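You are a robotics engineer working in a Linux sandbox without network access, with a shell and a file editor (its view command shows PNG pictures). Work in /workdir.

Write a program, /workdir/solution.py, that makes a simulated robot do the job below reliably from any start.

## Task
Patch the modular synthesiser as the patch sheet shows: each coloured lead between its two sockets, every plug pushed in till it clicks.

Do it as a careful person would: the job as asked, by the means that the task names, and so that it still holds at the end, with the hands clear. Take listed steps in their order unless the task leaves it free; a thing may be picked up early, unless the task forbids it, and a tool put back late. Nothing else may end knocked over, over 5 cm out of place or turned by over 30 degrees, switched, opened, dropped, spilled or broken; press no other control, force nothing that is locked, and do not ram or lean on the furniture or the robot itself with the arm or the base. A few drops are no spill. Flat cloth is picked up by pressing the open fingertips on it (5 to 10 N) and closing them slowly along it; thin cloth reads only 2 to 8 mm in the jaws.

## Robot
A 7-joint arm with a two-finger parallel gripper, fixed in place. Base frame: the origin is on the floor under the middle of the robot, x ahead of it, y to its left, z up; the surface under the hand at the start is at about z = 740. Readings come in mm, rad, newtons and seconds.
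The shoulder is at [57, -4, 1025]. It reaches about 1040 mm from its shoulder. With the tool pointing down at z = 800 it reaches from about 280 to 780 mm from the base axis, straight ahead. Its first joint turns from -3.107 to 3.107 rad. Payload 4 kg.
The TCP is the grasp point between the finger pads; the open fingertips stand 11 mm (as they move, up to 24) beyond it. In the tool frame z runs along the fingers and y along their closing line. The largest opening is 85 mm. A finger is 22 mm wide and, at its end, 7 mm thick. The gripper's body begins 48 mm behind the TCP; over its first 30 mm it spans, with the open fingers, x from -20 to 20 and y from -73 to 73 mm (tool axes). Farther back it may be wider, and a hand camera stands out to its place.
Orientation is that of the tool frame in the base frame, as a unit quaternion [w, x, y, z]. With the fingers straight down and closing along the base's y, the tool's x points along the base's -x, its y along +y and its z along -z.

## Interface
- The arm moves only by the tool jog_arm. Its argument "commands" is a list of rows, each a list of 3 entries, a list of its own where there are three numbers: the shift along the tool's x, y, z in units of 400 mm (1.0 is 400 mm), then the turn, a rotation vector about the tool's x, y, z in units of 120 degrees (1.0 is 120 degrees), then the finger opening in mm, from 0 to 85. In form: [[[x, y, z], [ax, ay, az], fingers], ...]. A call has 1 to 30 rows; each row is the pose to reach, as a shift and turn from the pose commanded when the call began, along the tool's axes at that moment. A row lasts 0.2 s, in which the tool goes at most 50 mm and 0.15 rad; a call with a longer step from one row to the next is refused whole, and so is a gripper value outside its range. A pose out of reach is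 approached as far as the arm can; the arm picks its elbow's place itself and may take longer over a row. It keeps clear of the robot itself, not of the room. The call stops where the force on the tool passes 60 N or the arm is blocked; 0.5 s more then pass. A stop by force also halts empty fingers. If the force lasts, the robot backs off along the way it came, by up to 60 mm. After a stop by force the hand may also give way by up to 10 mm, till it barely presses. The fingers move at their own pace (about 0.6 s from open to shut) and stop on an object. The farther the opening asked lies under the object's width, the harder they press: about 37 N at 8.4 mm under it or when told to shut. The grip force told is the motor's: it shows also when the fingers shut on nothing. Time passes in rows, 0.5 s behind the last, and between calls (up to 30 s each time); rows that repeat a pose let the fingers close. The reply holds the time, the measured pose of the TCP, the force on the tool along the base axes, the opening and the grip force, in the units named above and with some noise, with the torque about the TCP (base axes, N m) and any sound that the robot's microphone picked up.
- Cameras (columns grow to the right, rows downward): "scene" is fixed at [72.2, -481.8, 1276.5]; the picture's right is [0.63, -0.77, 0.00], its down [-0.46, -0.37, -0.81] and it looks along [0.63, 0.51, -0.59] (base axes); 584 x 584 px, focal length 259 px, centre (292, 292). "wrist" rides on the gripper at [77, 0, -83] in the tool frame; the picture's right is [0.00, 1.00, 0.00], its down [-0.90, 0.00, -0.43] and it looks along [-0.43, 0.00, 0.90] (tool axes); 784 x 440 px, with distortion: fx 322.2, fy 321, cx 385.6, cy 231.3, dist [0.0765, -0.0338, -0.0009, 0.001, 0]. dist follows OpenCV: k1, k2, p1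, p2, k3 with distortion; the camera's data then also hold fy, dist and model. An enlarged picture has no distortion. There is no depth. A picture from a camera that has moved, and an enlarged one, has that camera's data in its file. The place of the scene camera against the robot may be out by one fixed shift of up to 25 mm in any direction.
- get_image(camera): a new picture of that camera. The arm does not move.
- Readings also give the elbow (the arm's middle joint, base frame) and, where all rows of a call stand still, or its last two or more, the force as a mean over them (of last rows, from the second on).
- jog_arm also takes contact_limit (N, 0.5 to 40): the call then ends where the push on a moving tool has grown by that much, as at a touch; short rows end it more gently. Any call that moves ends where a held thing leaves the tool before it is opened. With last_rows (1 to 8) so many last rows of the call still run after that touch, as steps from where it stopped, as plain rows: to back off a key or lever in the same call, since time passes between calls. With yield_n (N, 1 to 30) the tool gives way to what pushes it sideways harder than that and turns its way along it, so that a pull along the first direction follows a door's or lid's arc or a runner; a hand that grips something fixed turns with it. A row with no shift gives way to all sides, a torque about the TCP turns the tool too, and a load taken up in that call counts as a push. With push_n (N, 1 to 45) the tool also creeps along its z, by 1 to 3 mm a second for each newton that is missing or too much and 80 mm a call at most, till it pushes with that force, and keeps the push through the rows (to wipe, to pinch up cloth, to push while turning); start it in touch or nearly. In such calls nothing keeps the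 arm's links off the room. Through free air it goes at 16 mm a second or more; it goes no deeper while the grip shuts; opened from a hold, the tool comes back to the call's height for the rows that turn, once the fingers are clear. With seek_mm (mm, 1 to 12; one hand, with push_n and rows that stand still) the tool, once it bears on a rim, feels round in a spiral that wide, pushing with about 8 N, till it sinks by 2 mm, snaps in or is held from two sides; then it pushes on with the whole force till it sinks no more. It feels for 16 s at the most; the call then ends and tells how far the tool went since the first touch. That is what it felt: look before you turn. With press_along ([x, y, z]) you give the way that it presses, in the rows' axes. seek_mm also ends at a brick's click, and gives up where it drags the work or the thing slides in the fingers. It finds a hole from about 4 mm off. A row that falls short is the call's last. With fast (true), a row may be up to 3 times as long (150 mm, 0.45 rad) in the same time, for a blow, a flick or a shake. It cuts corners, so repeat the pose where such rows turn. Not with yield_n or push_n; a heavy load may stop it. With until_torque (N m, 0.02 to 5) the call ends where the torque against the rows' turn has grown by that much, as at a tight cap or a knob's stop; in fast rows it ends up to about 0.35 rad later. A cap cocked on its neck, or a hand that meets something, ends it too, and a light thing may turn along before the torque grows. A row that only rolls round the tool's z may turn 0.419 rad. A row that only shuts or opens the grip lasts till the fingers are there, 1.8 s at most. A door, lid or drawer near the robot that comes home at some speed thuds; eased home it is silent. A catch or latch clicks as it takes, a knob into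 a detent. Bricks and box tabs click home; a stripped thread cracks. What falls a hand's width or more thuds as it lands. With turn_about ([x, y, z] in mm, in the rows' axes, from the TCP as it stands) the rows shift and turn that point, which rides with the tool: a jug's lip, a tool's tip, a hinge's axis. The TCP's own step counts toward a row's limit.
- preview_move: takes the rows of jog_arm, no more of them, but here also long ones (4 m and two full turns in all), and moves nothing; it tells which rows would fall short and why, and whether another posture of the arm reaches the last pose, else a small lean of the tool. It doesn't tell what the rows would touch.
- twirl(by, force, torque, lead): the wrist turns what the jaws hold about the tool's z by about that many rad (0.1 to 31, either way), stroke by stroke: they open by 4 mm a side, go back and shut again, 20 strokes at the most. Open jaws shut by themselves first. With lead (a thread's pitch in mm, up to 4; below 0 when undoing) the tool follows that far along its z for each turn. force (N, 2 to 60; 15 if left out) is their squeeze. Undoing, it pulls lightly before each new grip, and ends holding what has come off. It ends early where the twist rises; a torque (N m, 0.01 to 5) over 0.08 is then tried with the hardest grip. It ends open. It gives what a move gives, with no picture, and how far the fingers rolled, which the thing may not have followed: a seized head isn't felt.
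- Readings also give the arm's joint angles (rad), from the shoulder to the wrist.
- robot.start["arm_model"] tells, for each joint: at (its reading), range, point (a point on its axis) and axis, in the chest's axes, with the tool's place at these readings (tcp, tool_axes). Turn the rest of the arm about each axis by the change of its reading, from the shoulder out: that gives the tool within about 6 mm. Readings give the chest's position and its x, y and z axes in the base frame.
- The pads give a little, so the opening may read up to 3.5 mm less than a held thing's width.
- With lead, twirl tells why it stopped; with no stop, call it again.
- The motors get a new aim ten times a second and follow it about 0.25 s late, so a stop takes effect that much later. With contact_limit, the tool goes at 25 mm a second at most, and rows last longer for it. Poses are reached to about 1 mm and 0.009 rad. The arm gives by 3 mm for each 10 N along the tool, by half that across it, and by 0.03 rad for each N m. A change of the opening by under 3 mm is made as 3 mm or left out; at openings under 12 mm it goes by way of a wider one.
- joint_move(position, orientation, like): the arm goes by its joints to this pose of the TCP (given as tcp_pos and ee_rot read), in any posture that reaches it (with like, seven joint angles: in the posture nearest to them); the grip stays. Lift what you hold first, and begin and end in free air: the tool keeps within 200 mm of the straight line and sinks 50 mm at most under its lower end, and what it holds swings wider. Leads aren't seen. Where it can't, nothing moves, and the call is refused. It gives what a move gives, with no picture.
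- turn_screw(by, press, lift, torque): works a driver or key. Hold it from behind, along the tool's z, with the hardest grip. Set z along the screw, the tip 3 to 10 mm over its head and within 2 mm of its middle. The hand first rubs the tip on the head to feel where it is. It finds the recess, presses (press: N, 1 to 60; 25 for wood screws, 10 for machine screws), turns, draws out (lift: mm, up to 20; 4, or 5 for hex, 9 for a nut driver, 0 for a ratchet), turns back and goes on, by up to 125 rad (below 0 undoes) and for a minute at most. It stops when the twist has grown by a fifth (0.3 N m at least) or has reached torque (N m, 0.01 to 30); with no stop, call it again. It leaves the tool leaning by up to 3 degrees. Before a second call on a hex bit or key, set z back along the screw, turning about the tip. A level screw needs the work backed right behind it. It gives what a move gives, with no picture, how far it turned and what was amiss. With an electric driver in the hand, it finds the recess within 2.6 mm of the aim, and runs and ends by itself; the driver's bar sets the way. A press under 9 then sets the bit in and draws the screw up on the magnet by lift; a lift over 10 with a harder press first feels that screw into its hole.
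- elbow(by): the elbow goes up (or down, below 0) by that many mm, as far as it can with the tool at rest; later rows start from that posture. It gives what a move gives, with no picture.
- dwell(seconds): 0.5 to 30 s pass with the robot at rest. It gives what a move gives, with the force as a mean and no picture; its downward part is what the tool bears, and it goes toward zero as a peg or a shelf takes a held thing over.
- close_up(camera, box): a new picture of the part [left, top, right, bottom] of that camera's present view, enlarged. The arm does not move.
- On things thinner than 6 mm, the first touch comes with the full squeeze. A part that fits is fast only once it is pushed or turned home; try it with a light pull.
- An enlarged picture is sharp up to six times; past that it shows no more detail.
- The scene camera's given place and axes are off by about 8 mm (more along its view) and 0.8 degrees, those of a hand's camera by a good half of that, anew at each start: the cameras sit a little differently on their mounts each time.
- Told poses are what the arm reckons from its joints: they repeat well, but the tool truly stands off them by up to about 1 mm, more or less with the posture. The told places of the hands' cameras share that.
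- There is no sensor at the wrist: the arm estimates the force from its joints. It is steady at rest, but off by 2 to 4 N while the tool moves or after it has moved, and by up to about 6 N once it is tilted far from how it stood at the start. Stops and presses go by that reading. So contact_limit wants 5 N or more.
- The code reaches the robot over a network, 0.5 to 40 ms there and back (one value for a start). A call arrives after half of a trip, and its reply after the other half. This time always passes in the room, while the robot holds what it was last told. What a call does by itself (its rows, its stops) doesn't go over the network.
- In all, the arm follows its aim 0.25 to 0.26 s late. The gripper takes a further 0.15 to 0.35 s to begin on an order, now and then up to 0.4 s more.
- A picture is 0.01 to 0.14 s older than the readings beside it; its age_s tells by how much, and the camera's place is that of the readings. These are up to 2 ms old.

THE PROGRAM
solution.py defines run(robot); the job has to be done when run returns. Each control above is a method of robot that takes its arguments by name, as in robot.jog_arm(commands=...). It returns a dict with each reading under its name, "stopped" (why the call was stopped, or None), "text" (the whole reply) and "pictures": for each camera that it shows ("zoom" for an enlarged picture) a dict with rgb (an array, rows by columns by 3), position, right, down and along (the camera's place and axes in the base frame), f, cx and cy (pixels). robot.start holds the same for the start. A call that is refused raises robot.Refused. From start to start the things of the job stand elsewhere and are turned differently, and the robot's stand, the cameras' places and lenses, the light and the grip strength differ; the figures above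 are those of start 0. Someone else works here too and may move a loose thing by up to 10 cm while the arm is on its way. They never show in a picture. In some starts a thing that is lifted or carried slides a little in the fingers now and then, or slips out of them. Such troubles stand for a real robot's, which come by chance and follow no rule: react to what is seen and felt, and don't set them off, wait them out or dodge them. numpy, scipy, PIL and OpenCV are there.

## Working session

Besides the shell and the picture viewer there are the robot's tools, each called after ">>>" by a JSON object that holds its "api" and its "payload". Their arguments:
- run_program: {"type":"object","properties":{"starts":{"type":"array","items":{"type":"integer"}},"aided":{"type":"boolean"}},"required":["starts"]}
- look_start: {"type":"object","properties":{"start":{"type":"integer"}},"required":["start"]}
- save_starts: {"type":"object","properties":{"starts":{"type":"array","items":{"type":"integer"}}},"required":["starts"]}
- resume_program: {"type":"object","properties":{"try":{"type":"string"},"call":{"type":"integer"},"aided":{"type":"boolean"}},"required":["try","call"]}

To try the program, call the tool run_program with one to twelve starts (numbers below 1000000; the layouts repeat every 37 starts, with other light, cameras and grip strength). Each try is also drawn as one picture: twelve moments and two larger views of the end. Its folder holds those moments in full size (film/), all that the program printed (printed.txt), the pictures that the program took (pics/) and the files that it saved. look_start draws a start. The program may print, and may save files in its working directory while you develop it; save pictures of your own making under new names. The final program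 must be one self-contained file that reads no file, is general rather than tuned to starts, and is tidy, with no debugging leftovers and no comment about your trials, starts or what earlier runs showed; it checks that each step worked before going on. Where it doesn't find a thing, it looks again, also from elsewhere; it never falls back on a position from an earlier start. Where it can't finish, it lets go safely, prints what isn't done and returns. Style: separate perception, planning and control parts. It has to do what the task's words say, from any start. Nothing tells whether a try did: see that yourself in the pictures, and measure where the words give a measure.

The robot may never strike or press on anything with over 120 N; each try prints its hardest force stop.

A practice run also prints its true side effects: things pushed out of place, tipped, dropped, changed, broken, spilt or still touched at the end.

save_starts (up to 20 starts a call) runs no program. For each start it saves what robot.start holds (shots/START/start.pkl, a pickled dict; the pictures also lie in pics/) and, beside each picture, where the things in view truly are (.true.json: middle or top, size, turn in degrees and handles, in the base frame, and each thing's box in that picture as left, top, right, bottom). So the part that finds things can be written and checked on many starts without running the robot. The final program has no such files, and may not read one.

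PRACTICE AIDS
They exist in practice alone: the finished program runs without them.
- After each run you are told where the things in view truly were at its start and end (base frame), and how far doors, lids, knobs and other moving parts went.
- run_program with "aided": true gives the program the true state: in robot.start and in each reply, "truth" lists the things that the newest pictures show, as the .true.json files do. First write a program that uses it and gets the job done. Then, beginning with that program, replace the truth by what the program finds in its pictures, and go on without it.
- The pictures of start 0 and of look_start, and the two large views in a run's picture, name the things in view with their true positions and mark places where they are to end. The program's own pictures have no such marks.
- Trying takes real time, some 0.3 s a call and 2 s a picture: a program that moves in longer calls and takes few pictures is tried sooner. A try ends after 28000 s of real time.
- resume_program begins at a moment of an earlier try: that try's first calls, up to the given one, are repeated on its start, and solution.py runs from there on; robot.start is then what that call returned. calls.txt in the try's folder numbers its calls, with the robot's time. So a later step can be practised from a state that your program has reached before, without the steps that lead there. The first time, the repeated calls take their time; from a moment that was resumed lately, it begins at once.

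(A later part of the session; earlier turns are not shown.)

```bash
cd /workdir/dev; cat src/50_kin.py src/55_paths.py
```

```text
# =============================================================================
# Planning: the arm
# =============================================================================

UPPER_ARM, FOREARM, HAND_LENGTH = 421.0, 314.4, 309.5
WRIST_NEAREST, WRIST_FARTHEST = 275.0, 722.0
MAST_PLACE, MAST_CLEARANCE = np.array([-58.0, 170.0]), 92.0
BACKGROUND_FRONT, BACKGROUND_HEIGHT = -250.0, 320.0
JOINT_ROOM = 0.45
ROW_TURN = 8.0


def block_corners(xs, ys, zs):
    return list(itertools.product(xs, ys, zs))


@functools.lru_cache(maxsize=None)
def hand_outline(opening):
    """Points on the outside of the hand and wrist, in tool axes."""
    outer = opening / 2 + FINGER_THICKNESS
    knuckle = 62 + opening * 0.14
    rim = [(42 * math.cos(a), 42 * math.sin(a), z)
           for a in np.arange(0, 6.28, 0.785) for z in (-100, -160, -230, -300, -350)]
    return np.array(
        block_corners((-11, 11), (-opening / 2 - 7, opening / 2 + 7), (FINGER_TIP,))
        + block_corners((-11, 11), (-outer, outer), (15, 0))
        + block_corners((-18, 18), (-outer - 14, outer + 14), (-15,))
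        + block_corners((-20, 20), (-knuckle, -30, 0, 30, knuckle), (-50, -75))
        + block_corners((-53, -30), (-16, 16), (-80, -120))
        + [(x, y, z) for x, z in ((63, -94), (87, -80), (98, -103)) for y in (-14, 14)]
        + block_corners((40, 76), (-46, 0, 46), (-140, -165)) + rim, float)


class Kinematics:
    """A model of the arm and of the way its controller follows a path."""

    def __init__(self, start):
        model = start["arm_model"]
        chest, chest_axes = np.array(start["chest position"]), np.array(start["chest axes"]).T
        self.rest = np.array(model["at"])
        self.points = np.array(model["point"]) @ chest_axes.T + chest
        self.joint_axes = np.array([unit(chest_axes @ axis) for axis in model["axis"]])
        self.tool_place = chest_axes @ model["tcp"] + chest
        u, _, vt = np.linalg.svd(chest_axes @ np.array(model["tool_axes"]).T)
        self.tool_axes = u @ vt
        self.shoulder = np.array([*self.points[0, :2], self.points[1, 2]])
        self.limits = np.array(model["range"]) + (0.05, -0.05)
        self.limits[3, 0] = 0.25

    def forward(self, joints):
        """The tool's place and axes, the Jacobian (per metre), and a point of each joint."""
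        turn, shift = np.eye(3), np.zeros(3)
        points, axes = np.empty((7, 3)), np.empty((7, 3))
        for i, (point, axis) in enumerate(zip(self.points, self.joint_axes)):
            points[i], axes[i] = turn @ point + shift, turn @ axis
            turn = turn @ turn_matrix(axis * (joints[i] - self.rest[i]))
            shift = points[i] - turn @ point
        place = turn @ self.tool_place + shift
        return place, turn @ self.tool_axes, np.vstack([np.cross(axes, place - points).T / 1000, axes.T]), points

    def step(self, joints, pose):
        """The joints after a short move to the pose, or None where it falls short."""
        target_axes = pose.axes
        for _ in range(8):
            place, axes, jacobian, points = self.forward(joints)
            error = np.concatenate([(pose.place - place) / 1000, cv2.Rodrigues(target_axes @ axes.T)[0].ravel()])
            if np.linalg.norm(error[:3]) < 0.001 and np.linalg.norm(error[3:]) < 0.005:
                return joints if self.clear_of_itself(points, place) else None
            change = self._damped(jacobian, error)
            allowed = np.clip(joints + change, *self.limits.T) - joints
            stuck = np.abs(allowed - change) > 1e-9
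            if stuck.any():
                change = allowed
                change[~stuck] = self._damped(jacobian[:, ~stuck], error - jacobian[:, stuck] @ allowed[stuck])
            joints = np.clip(joints + np.clip(change, -0.25, 0.25), *self.limits.T)
        return None

    @staticmethod
    def _damped(jacobian, error):
        return jacobian.T @ np.linalg.solve(jacobian @ jacobian.T + 1e-4 * np.eye(6), error)

    def clear_of_itself(self, points, tool_place):
        shares = np.linspace(0, 1, 7)[:, None]
        links = np.vstack([a + (b - a) * shares for a, b in ((points[1], points[3]), (points[3], points[5]))])
        hand = points[5] + (tool_place - points[5]) * shares
        return (np.linalg.norm(np.vstack([links, hand])[:, :2] - MAST_PLACE, axis=1).min() > MAST_CLEARANCE
                and np.linalg.norm((hand - self.shoulder)[:, :2], axis=1).min() > 150
                and points[3, 2] > NOMINAL_DESK_Z + 280)

    def follow(self, joints, poses):
        """The joints at the end of a row of nearby poses, or None."""
        for pose in poses:
            joints = self.step(joints, pose)
            if joints is None:
                return None
        return joints

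    def upright(self, bearing, roll):
        """A pose high over the desk with the elbow up and the fingers down, and its joint angles."""
        joints = np.radians([bearing, 12, 0, 88, 0, 80, roll])
        return Pose.from_axes(*self.forward(joints)[:2]), joints

    def postures(self, pose):
        """The joint angles in which the arm reaches the pose from upright, turning its wrist either way."""
        bearing = self.bearing(pose.place)
        turn = wrap(pose.azimuth - bearing)
        found = []
        for roll in (turn + 180, turn - 180):
            if abs(roll) < 240 and not self.overreach(pose):
                start, joints = self.upright(bearing, np.clip(roll, -150, 150))
                found.append(self.follow(joints, resampled([start, pose.turned_near(start.azimuth)], 60)))
        return [self.eased(joints, pose) for joints in found if joints is not None]

    def strain(self, joints):
        """How near the joints are to their limits, and how far the elbow is swung aside."""
        room = np.minimum(joints - self.limits[:, 0], self.limits[:, 1] - joints)
        return np.sum(np.maximum(JOINT_ROOM - room, 0) ** 2) + 0.01 * joints[2] ** 2

    def eased(self, joints, pose):
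        """The posture with the elbow swung to where there is the least strain."""
        for _ in range(12):
            swing = 0.12 * np.linalg.svd(self.forward(joints)[2])[2][-1]
            trials = [self.step(np.clip(joints + way * swing, *self.limits.T), pose) for way in (1, -1)]
            best = min([joints] + [trial for trial in trials if trial is not None], key=self.strain)
            if best is joints:
                break
            joints = best
        return joints

    def bearing(self, point):
        return azimuth_of(point - self.shoulder)

    def overreach(self, pose):
        """Positive where the pose is too far out for the arm, negative where too near, else zero."""
        fingers = pose.axes[:, 2]
        wrist = pose.place - fingers * HAND_LENGTH - self.shoulder
        span = np.linalg.norm(wrist)
        if span > WRIST_FARTHEST:
            return 1
        if span < WRIST_NEAREST or np.linalg.norm(wrist[:2]) < 170:
            return -1
        droop = math.acos((span ** 2 + FOREARM ** 2 - UPPER_ARM ** 2) / (2 * span * FOREARM))
        forearm = direction(azimuth_of(wrist), math.degrees(math.asin(wrist[2] / span) - droop))
        return int(forearm @ fingers < math.cos(self.limits[5, 1] - 0.04))

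    def leaning_out(self, pose):
        """The pose with the fingers pointing outward, the more the farther it is from the shoulder."""
        angle = np.interp(np.linalg.norm((pose.place - self.shoulder)[:2]), (330, 630), (0, 32))
        turn = math.radians(pose.azimuth - self.bearing(pose.place))
        return replace(pose, tilt=angle * math.cos(turn), lean=-angle * math.sin(turn))

    def within_reach(self, pose):
        """The pose, moved level toward or away from the shoulder until it is in reach."""
        outward = heading(self.bearing(pose.place))
        side = self.overreach(pose)
        if not side:
            return pose
        short, enough = 0.0, 8.0
        while enough < 400 and self.overreach(pose.shifted(-side * enough * outward)) == side:
            short, enough = enough, enough * 1.5
        for _ in range(5):
            middle = (short + enough) / 2
            if self.overreach(pose.shifted(-side * middle * outward)) == side:
                short = middle
            else:
                enough = middle
        return pose.shifted(-side * enough * outward)


def clears_things(pose, opening, synth, margin=3.0):
    """Whether the hand keeps clear of the desk, the case and the things behind it."""
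    points = pose.to_base(hand_outline(opening))
    _, front, height = synth.desk_coordinates(points).T
    return (synth.case_distance(points).min() > margin and height.min() > min(margin, 0) - 0.5
            and np.all((front > BACKGROUND_FRONT) | (height > BACKGROUND_HEIGHT)))


def row_count(first, second, stride):
    turn = np.linalg.norm([second.azimuth - first.azimuth, second.tilt - first.tilt, second.lean - first.lean])
    return max(np.linalg.norm(second.place - first.place) / stride, turn / ROW_TURN)


def resampled(corners, stride):
    """Evenly spaced poses through the corners, without the first one."""
    marks = np.cumsum([0] + [row_count(a, b, stride) + 1e-6 for a, b in zip(corners, corners[1:])])
    poses = []
    for mark in np.linspace(0, marks[-1], math.ceil(marks[-1]) + 1)[1:]:
        i = min(np.searchsorted(marks, mark), len(corners) - 1)
        poses.append(corners[i - 1].blend(corners[i], (mark - marks[i - 1]) / (marks[i] - marks[i - 1])))
    return poses


def smoothed(start, poses, length):
    """A running mean over the poses; one as long as a hanging plug's swing keeps it still."""
    table = np.array([[*p.place, p.azimuth, p.tilt, p.lean]
                      for p in [start] * (length - 1) + poses + poses[-1:] * (length - 1)])
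    means = np.lib.stride_tricks.sliding_window_view(table, length, axis=0).mean(axis=-1)
    return [Pose(row[:3], *row[3:]) for row in means]




# =============================================================================
# Planning: poses and paths
# =============================================================================

GRASP_OPENING = 24.0
TRAVEL_HEIGHT = 215.0
CARRY_HEIGHT = 173.0
STANDOFF = PIN_LENGTH + 32.0

# Where a plug is looked at from on the way down to it, as (aside, over the grasp).
CLOSE_LOOKS = ((45.0, 125.0), (-20.0, 85.0))

# A free plug hangs so far behind the held one, and its tip so much lower than the cord is long.
HANG_BEHIND, HANG_EXTRA = 75.0, 58.0
HANG_CLEARANCE = 105.0
LANE_FRONT = 100.0

# The aims that hop one end of the case backward, as (inward, backward, up); the arm gives by half of the lift.
HOP = ((0, 0, 12), (2, 0, 21), (3, 0, 23), (3, 4, 23), (3.5, 16, 23), (4, 31, 23), (4, 40, 23),
       (4, 40, 20), (2, 40, 13), (1, 40, 5), (1, 40, 0))


def viewpoint(target, azimuth, tilt, distance):
    """The pose in which the camera has the target in the middle of its picture."""
    pose = Pose(np.zeros(3), azimuth, tilt)
    return pose.shifted(target - direction(azimuth, tilt + CAMERA_LEAN - 95) * distance - pose.to_base(CAMERA_PLACE))


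def reachable_viewpoint(kinematics, desk_z, target, azimuth, tilt, distance):
    """A pose near that viewpoint that the arm reaches, and its postures."""
    changes = grid((0, -12, 12, -25, 25, -45), (0, -10, 10, -20))
    for more_azimuth, more_tilt in sorted(changes, key=lambda change: np.abs(change).sum()):
        pose = viewpoint(target, azimuth + more_azimuth, tilt + more_tilt, distance)
        pose = kinematics.within_reach(pose.at_height(max(pose.place[2], desk_z + TRAVEL_HEIGHT)))
        postures = kinematics.postures(pose)
        if postures:
            return pose, postures
    return None, []


def grasp_pose(plug, tilt, flipped, desk_z):
    """The pose with the fingertips astride a plug on the desk.

    The camera is on the cord's side (flipped: on the pin's), and the fingers tilt away from it.
    """
    pose = Pose(np.zeros(3), plug.azimuth + 180 * flipped, tilt + (-plug.pitch if flipped else plug.pitch))
    lowest = max(desk_z + 1.3, plug.place[2] - 8)
    tips = plug.point(17.5) * (1, 1, 0) + UP * (lowest + FINGER_HALF_WIDTH * abs(math.sin(math.radians(pose.tilt))))
    return pose.shifted(tips - pose.to_base((0, 0, FINGER_TIP)))


def holding(grip, goal):
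    """The pose that brings a plug, held as the grip says in tool axes, to the goal."""
    x, _, z = grip.axis
    if x < 0:
        pose = Pose(np.zeros(3), goal.azimuth, math.degrees(math.atan2(z, -x)) + goal.pitch)
    else:
        pose = Pose(np.zeros(3), goal.azimuth + 180, math.degrees(math.atan2(-z, x)) - goal.pitch)
    return pose.shifted(goal.place - pose.to_base(grip.place))


def overhead(kinematics, pose, desk_z):
    """A pose above that one, from which the arm may go elsewhere by its joints."""
    return kinematics.within_reach(kinematics.leaning_out(pose.at_height(desk_z + TRAVEL_HEIGHT)))


def close_looks(kinematics, grasp, synth):
    """The poses from which a plug is looked at on the way down to it, the first one away from the case."""
    left = heading(grasp.azimuth + 90)
    away = max((left, -left), key=lambda way: synth.case_distance(grasp.place + way * 20))
    return [kinematics.within_reach(grasp.shifted(away * aside + UP * height)) for aside, height in CLOSE_LOOKS]


def finger_ways(grasp, desk_z):
    """The points through which the fingertips come down to a grasp, as a grid of places by heights."""
    across = GRASP_OPENING / 2 + np.array([0.0, 3, 6, 9])
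    tips = grasp.to_base(grid(np.arange(-12, 13, 3), (*across, *-across), (FINGER_TIP,)))
    return tips[:, None] * (1, 1, 0) + np.outer(desk_z + np.arange(3, 70, 3), UP)


@dataclass(frozen=True)
class Move:
    """One plug's way to a socket, or to a better place on the desk.

    With a draw, the cord is first drawn so far out from under the case.  With a park, the whole
    lead is lifted and its other plug, the twin, is laid down there.
    """
    plug: Plug
    tilt: float
    flipped: bool
    goal: Plug
    socket: int = None
    twin: Plug = None
    park: np.ndarray = None
    draw: float = 0.0
    turn: float = 0.0
    posture: np.ndarray = None

    def grasp(self, desk_z):
        return grasp_pose(self.plug, self.tilt, self.flipped, desk_z)

    def stages(self, synth, kinematics, start, grip):
        """The corners of the path from just over the grasp, by the names of its stages."""
        def raised(pose, height):
            return kinematics.within_reach(pose.at_height(synth.desk_z + height))

        def aloft(spot, clearance):
            place = spot * (1, 1, 0) + heading(end.azimuth) * HANG_BEHIND
            place[2] = synth.desk_z + clearance + CORD_LENGTH[self.plug.colour] + HANG_EXTRA
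            return kinematics.within_reach(kinematics.leaning_out(Pose(place, end.azimuth)))

        end = holding(grip, self.goal).turned_near(start.azimuth + self.turn)
        if self.socket is None:
            low = [raised(start, 52), raised(end, 52)]
            clear = all(clears_things(pose, PLUG_WIDTH, synth, 5.0) for pose in resampled(low, 25))
            return {"shift": low if clear else [raised(start, CARRY_HEIGHT), raised(end, CARRY_HEIGHT)],
                    "lower": [end]}
        stages = {}
        if self.draw:
            start = raised(start.shifted(heading(self.plug.azimuth) * self.draw), 55)
            stages["draw"] = [start]
        over_start = raised(kinematics.leaning_out(start), CARRY_HEIGHT)
        over_end = raised(end, CARRY_HEIGHT)
        if self.park is None:
            return {**stages, "lift": [over_start, over_end], "approach": [end]}
        spots = hanging_route(synth, self.twin.point(BOOT_END), self.park)
        touch = aloft(self.park, -12)
        drop = over_end.place[2] - touch.place[2]
        return {**stages,
                "lift": [over_start, aloft(spots[0], 45)],
                "cross": [aloft(spot, HANG_CLEARANCE) for spot in spots],
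                "lay": [touch.blend(over_end, share).at_height(touch.place[2] + drop * share ** 1.5)
                        for share in np.linspace(0, 1, 7)],
                "approach": [end]}


def hanging_route(synth, first, last):
    """The places over which a hanging plug goes, in front of the case rather than over it."""
    line = np.linspace(first, last, 30) * (1, 1, 0) + UP * synth.desk_z
    if synth.case_distance(line[5:]).min() > 45:
        return [first, last]
    right = synth.desk_coordinates(first)[0]
    return [first, synth.on_desk((np.clip(right, -CASE_HALF_WIDTH - 60, CASE_HALF_WIDTH + 60), LANE_FRONT, 0)), last]


def fine_path(kinematics, start, corners, stride):
    """Evenly spaced poses from the start through the corners, all within reach."""
    return [kinematics.within_reach(pose) for pose in resampled([start, *corners], stride)]


def passable(kinematics, synth, joints, path):
    """Whether the arm gets along the path from that posture, with the hand clear of things."""
    return (all(clears_things(pose, PLUG_WIDTH, synth, 1.0) for pose in path)
            and kinematics.follow(joints, path) is not None)


def rehearsed(move, synth, kinematics):
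    """The move with a posture and a way of turning in which the arm gets through it, or None."""
    grasp = move.grasp(synth.desk_z)
    grip = move.plug.in_tool(grasp)
    entry = overhead(kinematics, grasp, synth.desk_z)
    shortest = wrap(move.goal.azimuth - move.plug.azimuth)
    turns = [shortest] + ([shortest - math.copysign(360, shortest)] if move.socket else [])
    postures = sorted(kinematics.postures(entry), key=kinematics.strain)
    for turn, posture in itertools.product(turns, postures):
        trial = replace(move, turn=turn, posture=posture)
        stages = trial.stages(synth, kinematics, grasp, grip)
        corners = [*close_looks(kinematics, grasp, synth), grasp, *itertools.chain(*stages.values())]
        path = fine_path(kinematics, entry, corners, 40)
        if move.socket:
            path += resampled([path[-1], path[-1].shifted(synth.inward * STANDOFF)], 40)
        if passable(kinematics, synth, posture, path):
            return trial
    return None


def approach_from_above(kinematics, desk_z, poses):
    """A pose over the first of these and a posture in it from which the arm gets through them, or None."""
    entry = overhead(kinematics, poses[0], desk_z)
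    if not any(kinematics.overreach(pose) for pose in poses):
        for posture in sorted(kinematics.postures(entry), key=kinematics.strain):
            if kinematics.follow(posture, fine_path(kinematics, entry, poses, 40)) is not None:
                return entry, posture
    return None


def cheek_grasps(synth, side):
    """The poses with the fingertips astride the top of that wooden cheek, the best first."""
    top = synth.on_desk((side * (CASE_HALF_WIDTH - CHEEK_WIDTH / 2), -66, CASE_HEIGHT))
    for tilt, way in grid((0, 9, 16), (1, -1)):
        pose = Pose(np.zeros(3), synth.azimuth + 90 * (1 - way), tilt * way)
        corner = FINGER_HALF_WIDTH * math.sin(math.radians(tilt))
        yield pose.shifted(top + UP * corner - pose.to_base((0, 0, FINGER_TIP)))


def hop_path(synth, side, grasp):
    """The aims that lift that end of the case a little, swing it back about the far feet, and set it down."""
    return [replace(grasp.shifted(synth.desk_axes @ (-side * inward, -back, up)),
                    azimuth=grasp.azimuth + side * math.degrees(back / (CASE_HALF_WIDTH + FOOT_ASIDE)))
            for inward, back, up in HOP]
```

```bash
cd /workdir/dev; cat src/60_choice.py src/70_arm.py
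```

```text
# =============================================================================
# Planning: which plug goes where next
# =============================================================================

INSERTING_TILTS = (18.0, 22.0, 14.0, 27.0)
SHIFTING_TILTS = (0.0, 14.0, -14.0, 26.0, -26.0, -38.0, 38.0, -50.0)
DRAW_LENGTH = 130.0
LOOP_FRONT = 185.0

# A cord springs back towards its bend.  A twin that touches down so much nearer to the first socket than
# the cord is long comes to rest so far aside of that socket, turned so far from the sockets' way.
PARK_SLACK, TWIN_ASIDE, TWIN_TURN = 100.0, 165.0, 58.0

# Places beside a plug, as (behind the shoulder, aside): under the fingers, and the room that a laid plug wants.
FINGER_PRINT = grid(np.arange(6, 37, 2), (-25, -22, -19, -16, -13, -10, 10, 13, 16, 19, 22, 25))
PLUG_ROOM = grid(np.arange(-40, 71, 4), np.arange(-36, 37, 4))


def beside(plug, pattern):
    return plug.point(pattern[:, 0]) + heading(plug.azimuth + 90) * pattern[:, 1:]


def cheapest(options, most=None):
    """The (cost, option) pairs whose cost is finite, the cheapest first."""
    return sorted((option for option in options if option[0] < math.inf), key=lambda option: option[0])[:most]


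@dataclass(frozen=True)
class Parking:
    """A way to begin a lead: its first socket, the side and place for the twin, and how the twin will lie."""
    socket: int
    side: int
    spot: np.ndarray
    twin: Plug


class Planner:
    """Chooses the next move in a scene. Costs are in no unit; 1 is a small drawback."""

    def __init__(self, scene, patch, kinematics, failures):
        self.scene, self.synth = scene, scene.synth
        self.patch = patch
        self.kinematics = kinematics
        self.failures = failures
        self.waiting = frozenset(colour for colour in patch if len(self.free_sockets(colour)) == 2)
        for name in ("inserting_tilts", "parkings", "lead_cost", "order_cost"):
            setattr(self, name, functools.lru_cache(maxsize=None)(getattr(self, name)))

    def free_sockets(self, colour):
        return [number for number in self.patch[colour] if number not in self.scene.seated]

    # ---- single plugs

    def can_grasp(self, plug, tilt, flipped=False, margin=5.0):
        pose = grasp_pose(plug, tilt, flipped, self.synth.desk_z)
        return (not self.kinematics.overreach(pose) and not self.kinematics.overreach(pose.shifted(UP * 30))
                and clears_things(pose, GRASP_OPENING, self.synth, margin))

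    def inserting_tilts(self, colour, number):
        """The tilts with which a plug may be taken off the desk for that socket, with some reach to spare."""
        def reaches(tilt):
            grip = level.in_tool(grasp_pose(level, tilt, False, 0))
            return not any(self.kinematics.overreach(holding(grip, self.synth.plug_at(number, colour, gap)))
                           for gap in (-12, STANDOFF))

        level = lying_plug(colour, np.zeros(3), 0, 0)
        return sorted(filter(reaches, INSERTING_TILTS), key=lambda tilt: not reaches(tilt - 3))

    def grasp_cost(self, plug):
        """For what lies under the fingers, and for earlier failures with this plug."""
        points = beside(plug, FINGER_PRINT)
        others = [colour for colour in LEAD_CHROMA if colour != plug.colour]
        crowding = max(0.0, BODY_RADIUS + 1 - self.scene.plug_distance(points, [plug]))
        failures = sum(np.linalg.norm(failed.place - plug.place) < 20 for failed in self.failures)
        return 0.5 * crowding + 20 * self.scene.covered(points, others).mean() + 4 * failures

    def resting_cost(self, plug, number):
        """For a plug that is to be laid there and picked up again for that socket, other leads apart."""
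        ends = plug.point([-PIN_LENGTH, BOOT_END])
        edge, case = self.scene.edge_margin(ends).min(), self.synth.case_distance(ends).min()
        if edge < 10 or case < 25:
            return math.inf
        tilts = self.inserting_tilts(plug.colour, number)
        strays = [lying_plug(plug.colour, plug.place + heading(way) * 25, plug.azimuth + turn, self.synth.desk_z)
                  for way, turn in ((0, 20), (90, -20), (180, -20), (270, 20))]
        awkward = sum(not any(self.can_grasp(stray, tilt) for tilt in tilts) for stray in strays)
        return max(0.0, 55 - edge) / 10 + max(0.0, 55 - case) / 15 + 1.5 * awkward

    def crowding_cost(self, plug, waiting):
        """For a plug laid there among the other leads, of which these are still on the desk and the rest fitted."""
        room = beside(plug, PLUG_ROOM)
        right, front, _ = self.synth.desk_coordinates(room).T
        cost = 0.0
        for colour in set(self.patch) - {plug.colour}:
            if colour in waiting or colour not in self.waiting:
                cost += 25 * self.scene.covered(room, [colour]).mean()
            if colour not in waiting:
                low, high = sorted(RINGS[np.array(self.patch[colour]) - 1, 0])
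                cost += 7 * np.mean((right > low - 15) & (right < high + 15) & (front < LOOP_FRONT))
        return cost

    def laying_cost(self, plug, number):
        return self.resting_cost(plug, number) + self.crowding_cost(plug, self.waiting)

    # ---- the order of the leads

    def parkings(self, colour):
        """The ways to begin that lead, with their costs."""
        synth, options = self.synth, []
        for (first, second), side in itertools.product(itertools.permutations(self.patch[colour]), (1, -1)):
            right = RINGS[first - 1, 0]
            touch = right + side * (CORD_LENGTH[colour] - PARK_SLACK)
            front = np.clip(self.scene.edge_margin(synth.on_desk((touch, 0, 0))) - 75, 50, 100)
            twin = lying_plug(colour, synth.on_desk((right + side * TWIN_ASIDE, 42 + 0.75 * front, 0)),
                              synth.azimuth - side * TWIN_TURN, synth.desk_z)
            crossing = side * (second - first) < 0
            options.append((min(self.resting_cost(twin, second), 12.0) + 4.0 * crossing,
                            Parking(first, side, synth.on_desk((touch, front, 0)), twin)))
        return options

    def lead_cost(self, colour, other):
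        """For fitting a lead while the other is on the desk: for lifting it from under that, or burying that."""
        low, high = sorted(RINGS[np.array(self.patch[colour]) - 1, 0])
        loop = self.synth.on_desk(grid(np.arange(low - 15, high + 16, 3), np.arange(30, LOOP_FRONT, 3), (0,)))
        return min(self.scene.covered(loop, [other]).sum() / 25, 6.0) + 8.0 * self.scene.lies_under(colour, other)

    def first_cost(self, colour, waiting):
        """The cost of fitting the waiting leads, this one first and the rest in their best order."""
        rest = waiting - {colour}
        return (min(cost + self.crowding_cost(parking.twin, rest) for cost, parking in self.parkings(colour))
                + sum(self.lead_cost(colour, other) for other in rest) + self.order_cost(rest))

    def order_cost(self, waiting):
        return min((self.first_cost(colour, waiting) for colour in waiting), default=0.0)

    def lead_order(self):
        """The leads that are not yet fitted: those that are begun, then the rest by their cost."""
        begun = [colour for colour in self.patch if len(self.free_sockets(colour)) == 1]
        failed = [plug.colour for plug in self.failures[-4:]]
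        return begun + sorted(self.waiting, key=lambda colour: (
            self.first_cost(colour, self.waiting) + 3.0 * max(0, failed.count(colour) - 1), colour))

    # ---- moves

    def beginnings(self, plug, twin):
        """The ways to begin a lead with that plug, as (cost, socket, park).

        A cord keeps its bend, so the twin is best laid on the side on which it lay before.
        Where both plugs already lie before their sockets, the twin may stay.
        """
        bend = (twin.place - plug.place) @ heading(plug.azimuth - 90)
        for cost, parking in self.parkings(plug.colour):
            cost += self.crowding_cost(parking.twin, self.waiting) + 4.0 * (parking.side * bend < 0)
            yield cost, parking.socket, parking.spot
        for first, second in itertools.permutations(self.patch[plug.colour]):
            (right, front, _), (twin_right, _, _) = self.synth.desk_coordinates([plug.place, twin.place])
            near = np.linalg.norm(twin.place - self.synth.socket(first)) < CORD_LENGTH[plug.colour] - 100
            if (twin is not plug and near and abs(right - RINGS[first - 1, 0]) < 130 and front > CASE_FRONT
                    and abs(wrap(plug.azimuth - self.synth.azimuth)) < 60):
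                yield self.laying_cost(twin, second) + 4.0 * ((twin_right - right) * (second - first) < 0), first, None

    def inserting_moves(self, colour):
        """The moves of a plug of this lead straight to a socket, with their costs."""
        plugs, sockets = self.scene.loose[colour], self.free_sockets(colour)
        draws = (DRAW_LENGTH, DRAW_LENGTH / 2) if len(sockets) == 2 and self.scene.entries(colour) else (0.0,)
        for plug, twin in zip(plugs, plugs[::-1]):
            ways = self.beginnings(plug, twin) if len(sockets) == 2 else [(0.0, sockets[0], None)]
            for cost, socket, park in ways:
                tilts = [tilt for tilt in self.inserting_tilts(colour, socket) if self.can_grasp(plug, tilt)]
                goal = self.synth.plug_at(socket, colour, STANDOFF)
                for (i, tilt), (j, draw) in itertools.product(enumerate(tilts[:3]), enumerate(draws)):
                    yield (cost + self.grasp_cost(plug) + 0.3 * i + 0.5 * j,
                           Move(plug, tilt, False, goal, socket, twin, park, draw))

    def moves_to(self, plug, goals):
        """Moves of the plug to the best of these (cost, goal) on the desk, with their costs."""
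        number = self.free_sockets(plug.colour)[0]
        grasps = [(tilt, flipped) for tilt in SHIFTING_TILTS for flipped in (False, True)
                  if self.can_grasp(plug, tilt, flipped)]
        goals = [(cost, goal) for cost, goal in goals if grasps and self.scene.edge_margin(goal.place) > 30]
        goals = cheapest(((cost + self.laying_cost(goal, number), goal) for cost, goal in cheapest(goals, 120)), 10)
        for cost, goal in goals:
            usable = [grasp for grasp in grasps if self.can_grasp(goal, *grasp)]
            for rank, (tilt, flipped) in enumerate(usable[:3]):
                yield cost + self.grasp_cost(plug) + 0.5 * rank, Move(plug, tilt, flipped, goal)

    def shifting_moves(self, colour):
        """Short moves of a plug of this lead to where it can be picked up for a socket, with their costs."""
        anchors = [self.synth.socket(number) for number in self.patch[colour] if number in self.scene.seated]
        for plug in self.scene.loose[colour]:
            goals = []
            for distance, way, turn in grid((50, 100, 150, 220), np.arange(0, 360, 30), (0, -40, 40, -80, 80)):
                goal = lying_plug(colour, plug.place + heading(way) * distance, plug.azimuth + turn, self.synth.desk_z)
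                tethered = all(np.linalg.norm(goal.point(BOOT_END) - anchor) < CORD_LENGTH[colour] - 60
                               for anchor in anchors)
                if tethered and self.can_grasp(goal, INSERTING_TILTS[1]):
                    goals.append((4 + distance / 60 + abs(turn) / 40, goal))
            yield from self.moves_to(plug, goals)

    def tightening_moves(self, colour, side):
        """Moves that draw a cord out from under the case or, if it lies round that foot, tight against the foot."""
        foot = self.synth.on_desk((side * FOOT_ASIDE, FOOT_FRONT, 0))
        plugs = self.scene.loose[colour]
        for plug, twin in zip(plugs, plugs[::-1]):
            way = azimuth_of(plug.place - foot)
            apart = math.copysign(1, wrap(way - azimuth_of(twin.place - foot)))
            length = np.linalg.norm((plug.place - foot)[:2])
            yield from self.moves_to(plug, [
                (swing / 40 + (150 - more) / 15,
                 lying_plug(colour, foot + heading(way + apart * swing) * (length + more),
                            way + apart * swing * share, self.synth.desk_z))
                for swing, more, share in grid(np.arange(0, 91, 10), (150, 120, 90), (1, 0.5))])

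    def first_possible(self, moves):
        """The cheapest of the moves that the arm gets through, with its cost."""
        best = (math.inf, None)
        for cost, move in cheapest(moves, 24):
            if cost >= best[0]:
                break
            move = rehearsed(move, self.synth, self.kinematics)
            if move:
                twisting = 0.0 if move.park is not None else max(0.0, abs(move.turn) - 150) / 20
                best = min(best, (cost + twisting, move), key=lambda option: option[0])
        return best

    def next_move(self):
        """The best move, or None."""
        for colour in self.lead_order():
            least = min(cost for cost, _ in self.parkings(colour)) if colour in self.waiting else 0.0
            cost, move = self.first_possible(self.inserting_moves(colour))
            if cost - least > 7:
                shifting_cost, shift = self.first_possible(self.shifting_moves(colour))
                move = shift if shifting_cost < cost - least else move
            if move:
                return move
        return None

    def laying_path(self, move, tilt, pose, joints):
        """The corners by which a plug that cannot be put in as it is held is laid down before the panel."""
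        synth, colour = self.synth, move.plug.colour
        other = next(number for number in self.patch[colour] if number != move.socket)
        if other in self.scene.seated:
            tether = synth.socket(other)
        else:
            tether = move.twin.place if move.park is None else move.park
        goals = []
        for aside, front, turn in grid((0, -50, 50, -100, 100), (90, 115, 140), (0, -30, 30)):
            spot = synth.on_desk((RINGS[move.socket - 1, 0] + aside, front, 0))
            goal = lying_plug(colour, spot, synth.azimuth + turn, synth.desk_z)
            if 100 < np.linalg.norm(spot - tether) < CORD_LENGTH[colour] - 50:
                goals.append((self.laying_cost(goal, move.socket) + abs(aside) / 60 + abs(turn) / 40, goal))
        for (_, goal), more_tilt in itertools.product(cheapest(goals, 8), (0, 15, 30)):
            end = grasp_pose(goal, tilt + more_tilt, False, synth.desk_z).shifted(UP * 3).turned_near(pose.azimuth)
            corners = [self.kinematics.within_reach(corner.at_height(synth.desk_z + CARRY_HEIGHT))
                       for corner in (pose, end)] + [end]
            if not self.kinematics.overreach(end) and passable(
                    self.kinematics, synth, joints, fine_path(self.kinematics, pose, corners, 40)[1:]):
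                return corners
        return None
# =============================================================================
# Control: the arm
# =============================================================================

MOST_ROWS = 30
WIDE_OPEN = 85.0


class Setback(Exception):
    """A step did not work, and the job is taken up again from a new look."""


class Arm:
    """The robot's controls, in terms of poses."""

    def __init__(self, robot):
        self.robot = robot
        self.reading = robot.start
        self.opening = min(robot.start["width"], WIDE_OPEN)
        self.calibration = Calibration()
        self.kinematics = Kinematics(robot.start)

    @property
    def pose(self):
        w, x, y, z = self.reading["ee_rot"]
        return Pose.from_axes(self.reading["tcp_pos"], Rotation.from_quat([x, y, z, w]).as_matrix())

    @property
    def joints(self):
        return np.array(self.reading["joint angles"])

    @property
    def width(self):
        return self.reading["width"]

    @property
    def holds_plug(self):
        return self.opening == 0 and PLUG_WIDTH - 3.0 < self.width < PLUG_WIDTH + 1.8

    def call(self, control, **arguments):
        try:
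            return getattr(self.robot, control)(**arguments)
        except self.robot.Refused as refusal:
            raise Setback(f"{control} was refused: {refusal}") from refusal

    def jog(self, poses, **options):
        """One call through the poses; returns why it stopped, or None."""
        here = self.pose
        rows = [[(here.to_tool(pose.place) / 400).tolist(),
                 (turn_vector(here.axes.T @ pose.axes) / math.radians(120)).tolist(), self.opening]
                for pose in poses]
        self.reading = self.call("jog_arm", commands=rows, **options)
        return self.reading["stopped"]

    def follow(self, corners, stride=35.0, smoothing=2, **options):
        """Go through the corners, and raise a Setback where the last is not reached."""
        poses = fine_path(self.kinematics, self.pose.turned_near(corners[0].azimuth), corners, stride)
        for part in np.array_split(np.arange(len(poses)), math.ceil(len(poses) / (MOST_ROWS - smoothing))):
            part = [poses[i] for i in part]
            rows = smoothed(self.pose.turned_near(part[0].azimuth), part, smoothing)
            stopped = self.jog(rows + rows[-1:], **options)
            if stopped or row_count(self.pose.turned_near(part[-1].azimuth), part[-1], 16) > 0.4:
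                raise Setback(stopped or "the arm fell short of a pose")

    def creep(self, corners, limit):
        """Go slowly through the corners, stopping at a push of that size."""
        self.follow(corners, stride=25.0, smoothing=1, contact_limit=limit)

    def swing_to(self, pose, joints):
        """Go by the joints to the pose, in that posture."""
        x, y, z, w = Rotation.from_matrix(pose.axes).as_quat()
        self.reading = self.call("joint_move", position=pose.place.tolist(), orientation=[w, x, y, z],
                                 like=joints.tolist())
        if self.reading["stopped"]:
            raise Setback(self.reading["stopped"])

    def set_opening(self, opening):
        if opening != self.opening:
            self.opening = opening
            self.jog([self.pose] * 2)

    def press(self, way, force):
        """Push the tool that way, feeling for a hole; returns whether a click was heard."""
        self.jog([self.pose] * 10, push_n=force, seek_mm=4, press_along=(way @ self.pose.axes).tolist())
        sounds = " ".join(line for line in self.reading["text"].splitlines() if line.startswith("heard"))
        return "snap" in sounds or "click" in sounds

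    def view(self):
        return View(self.call("get_image", camera="wrist")["pictures"]["wrist"], self.calibration)

    def close_view(self, point, zoom):
        """An enlarged picture about that point."""
        start = View(self.robot.start["pictures"]["wrist"], self.calibration)
        at_start = Pose.from_axes(self.kinematics.tool_place, self.kinematics.tool_axes)
        pixel = start.project(at_start.to_base(self.pose.to_tool(point)))
        half = start.size / (2 * zoom)
        middle = np.clip(pixel, half, start.size - half)
        box = [int(round(value)) for value in (*(middle - half), *(middle + half))]
        return View(self.call("close_up", camera="wrist", box=box)["pictures"]["zoom"], self.calibration)
```

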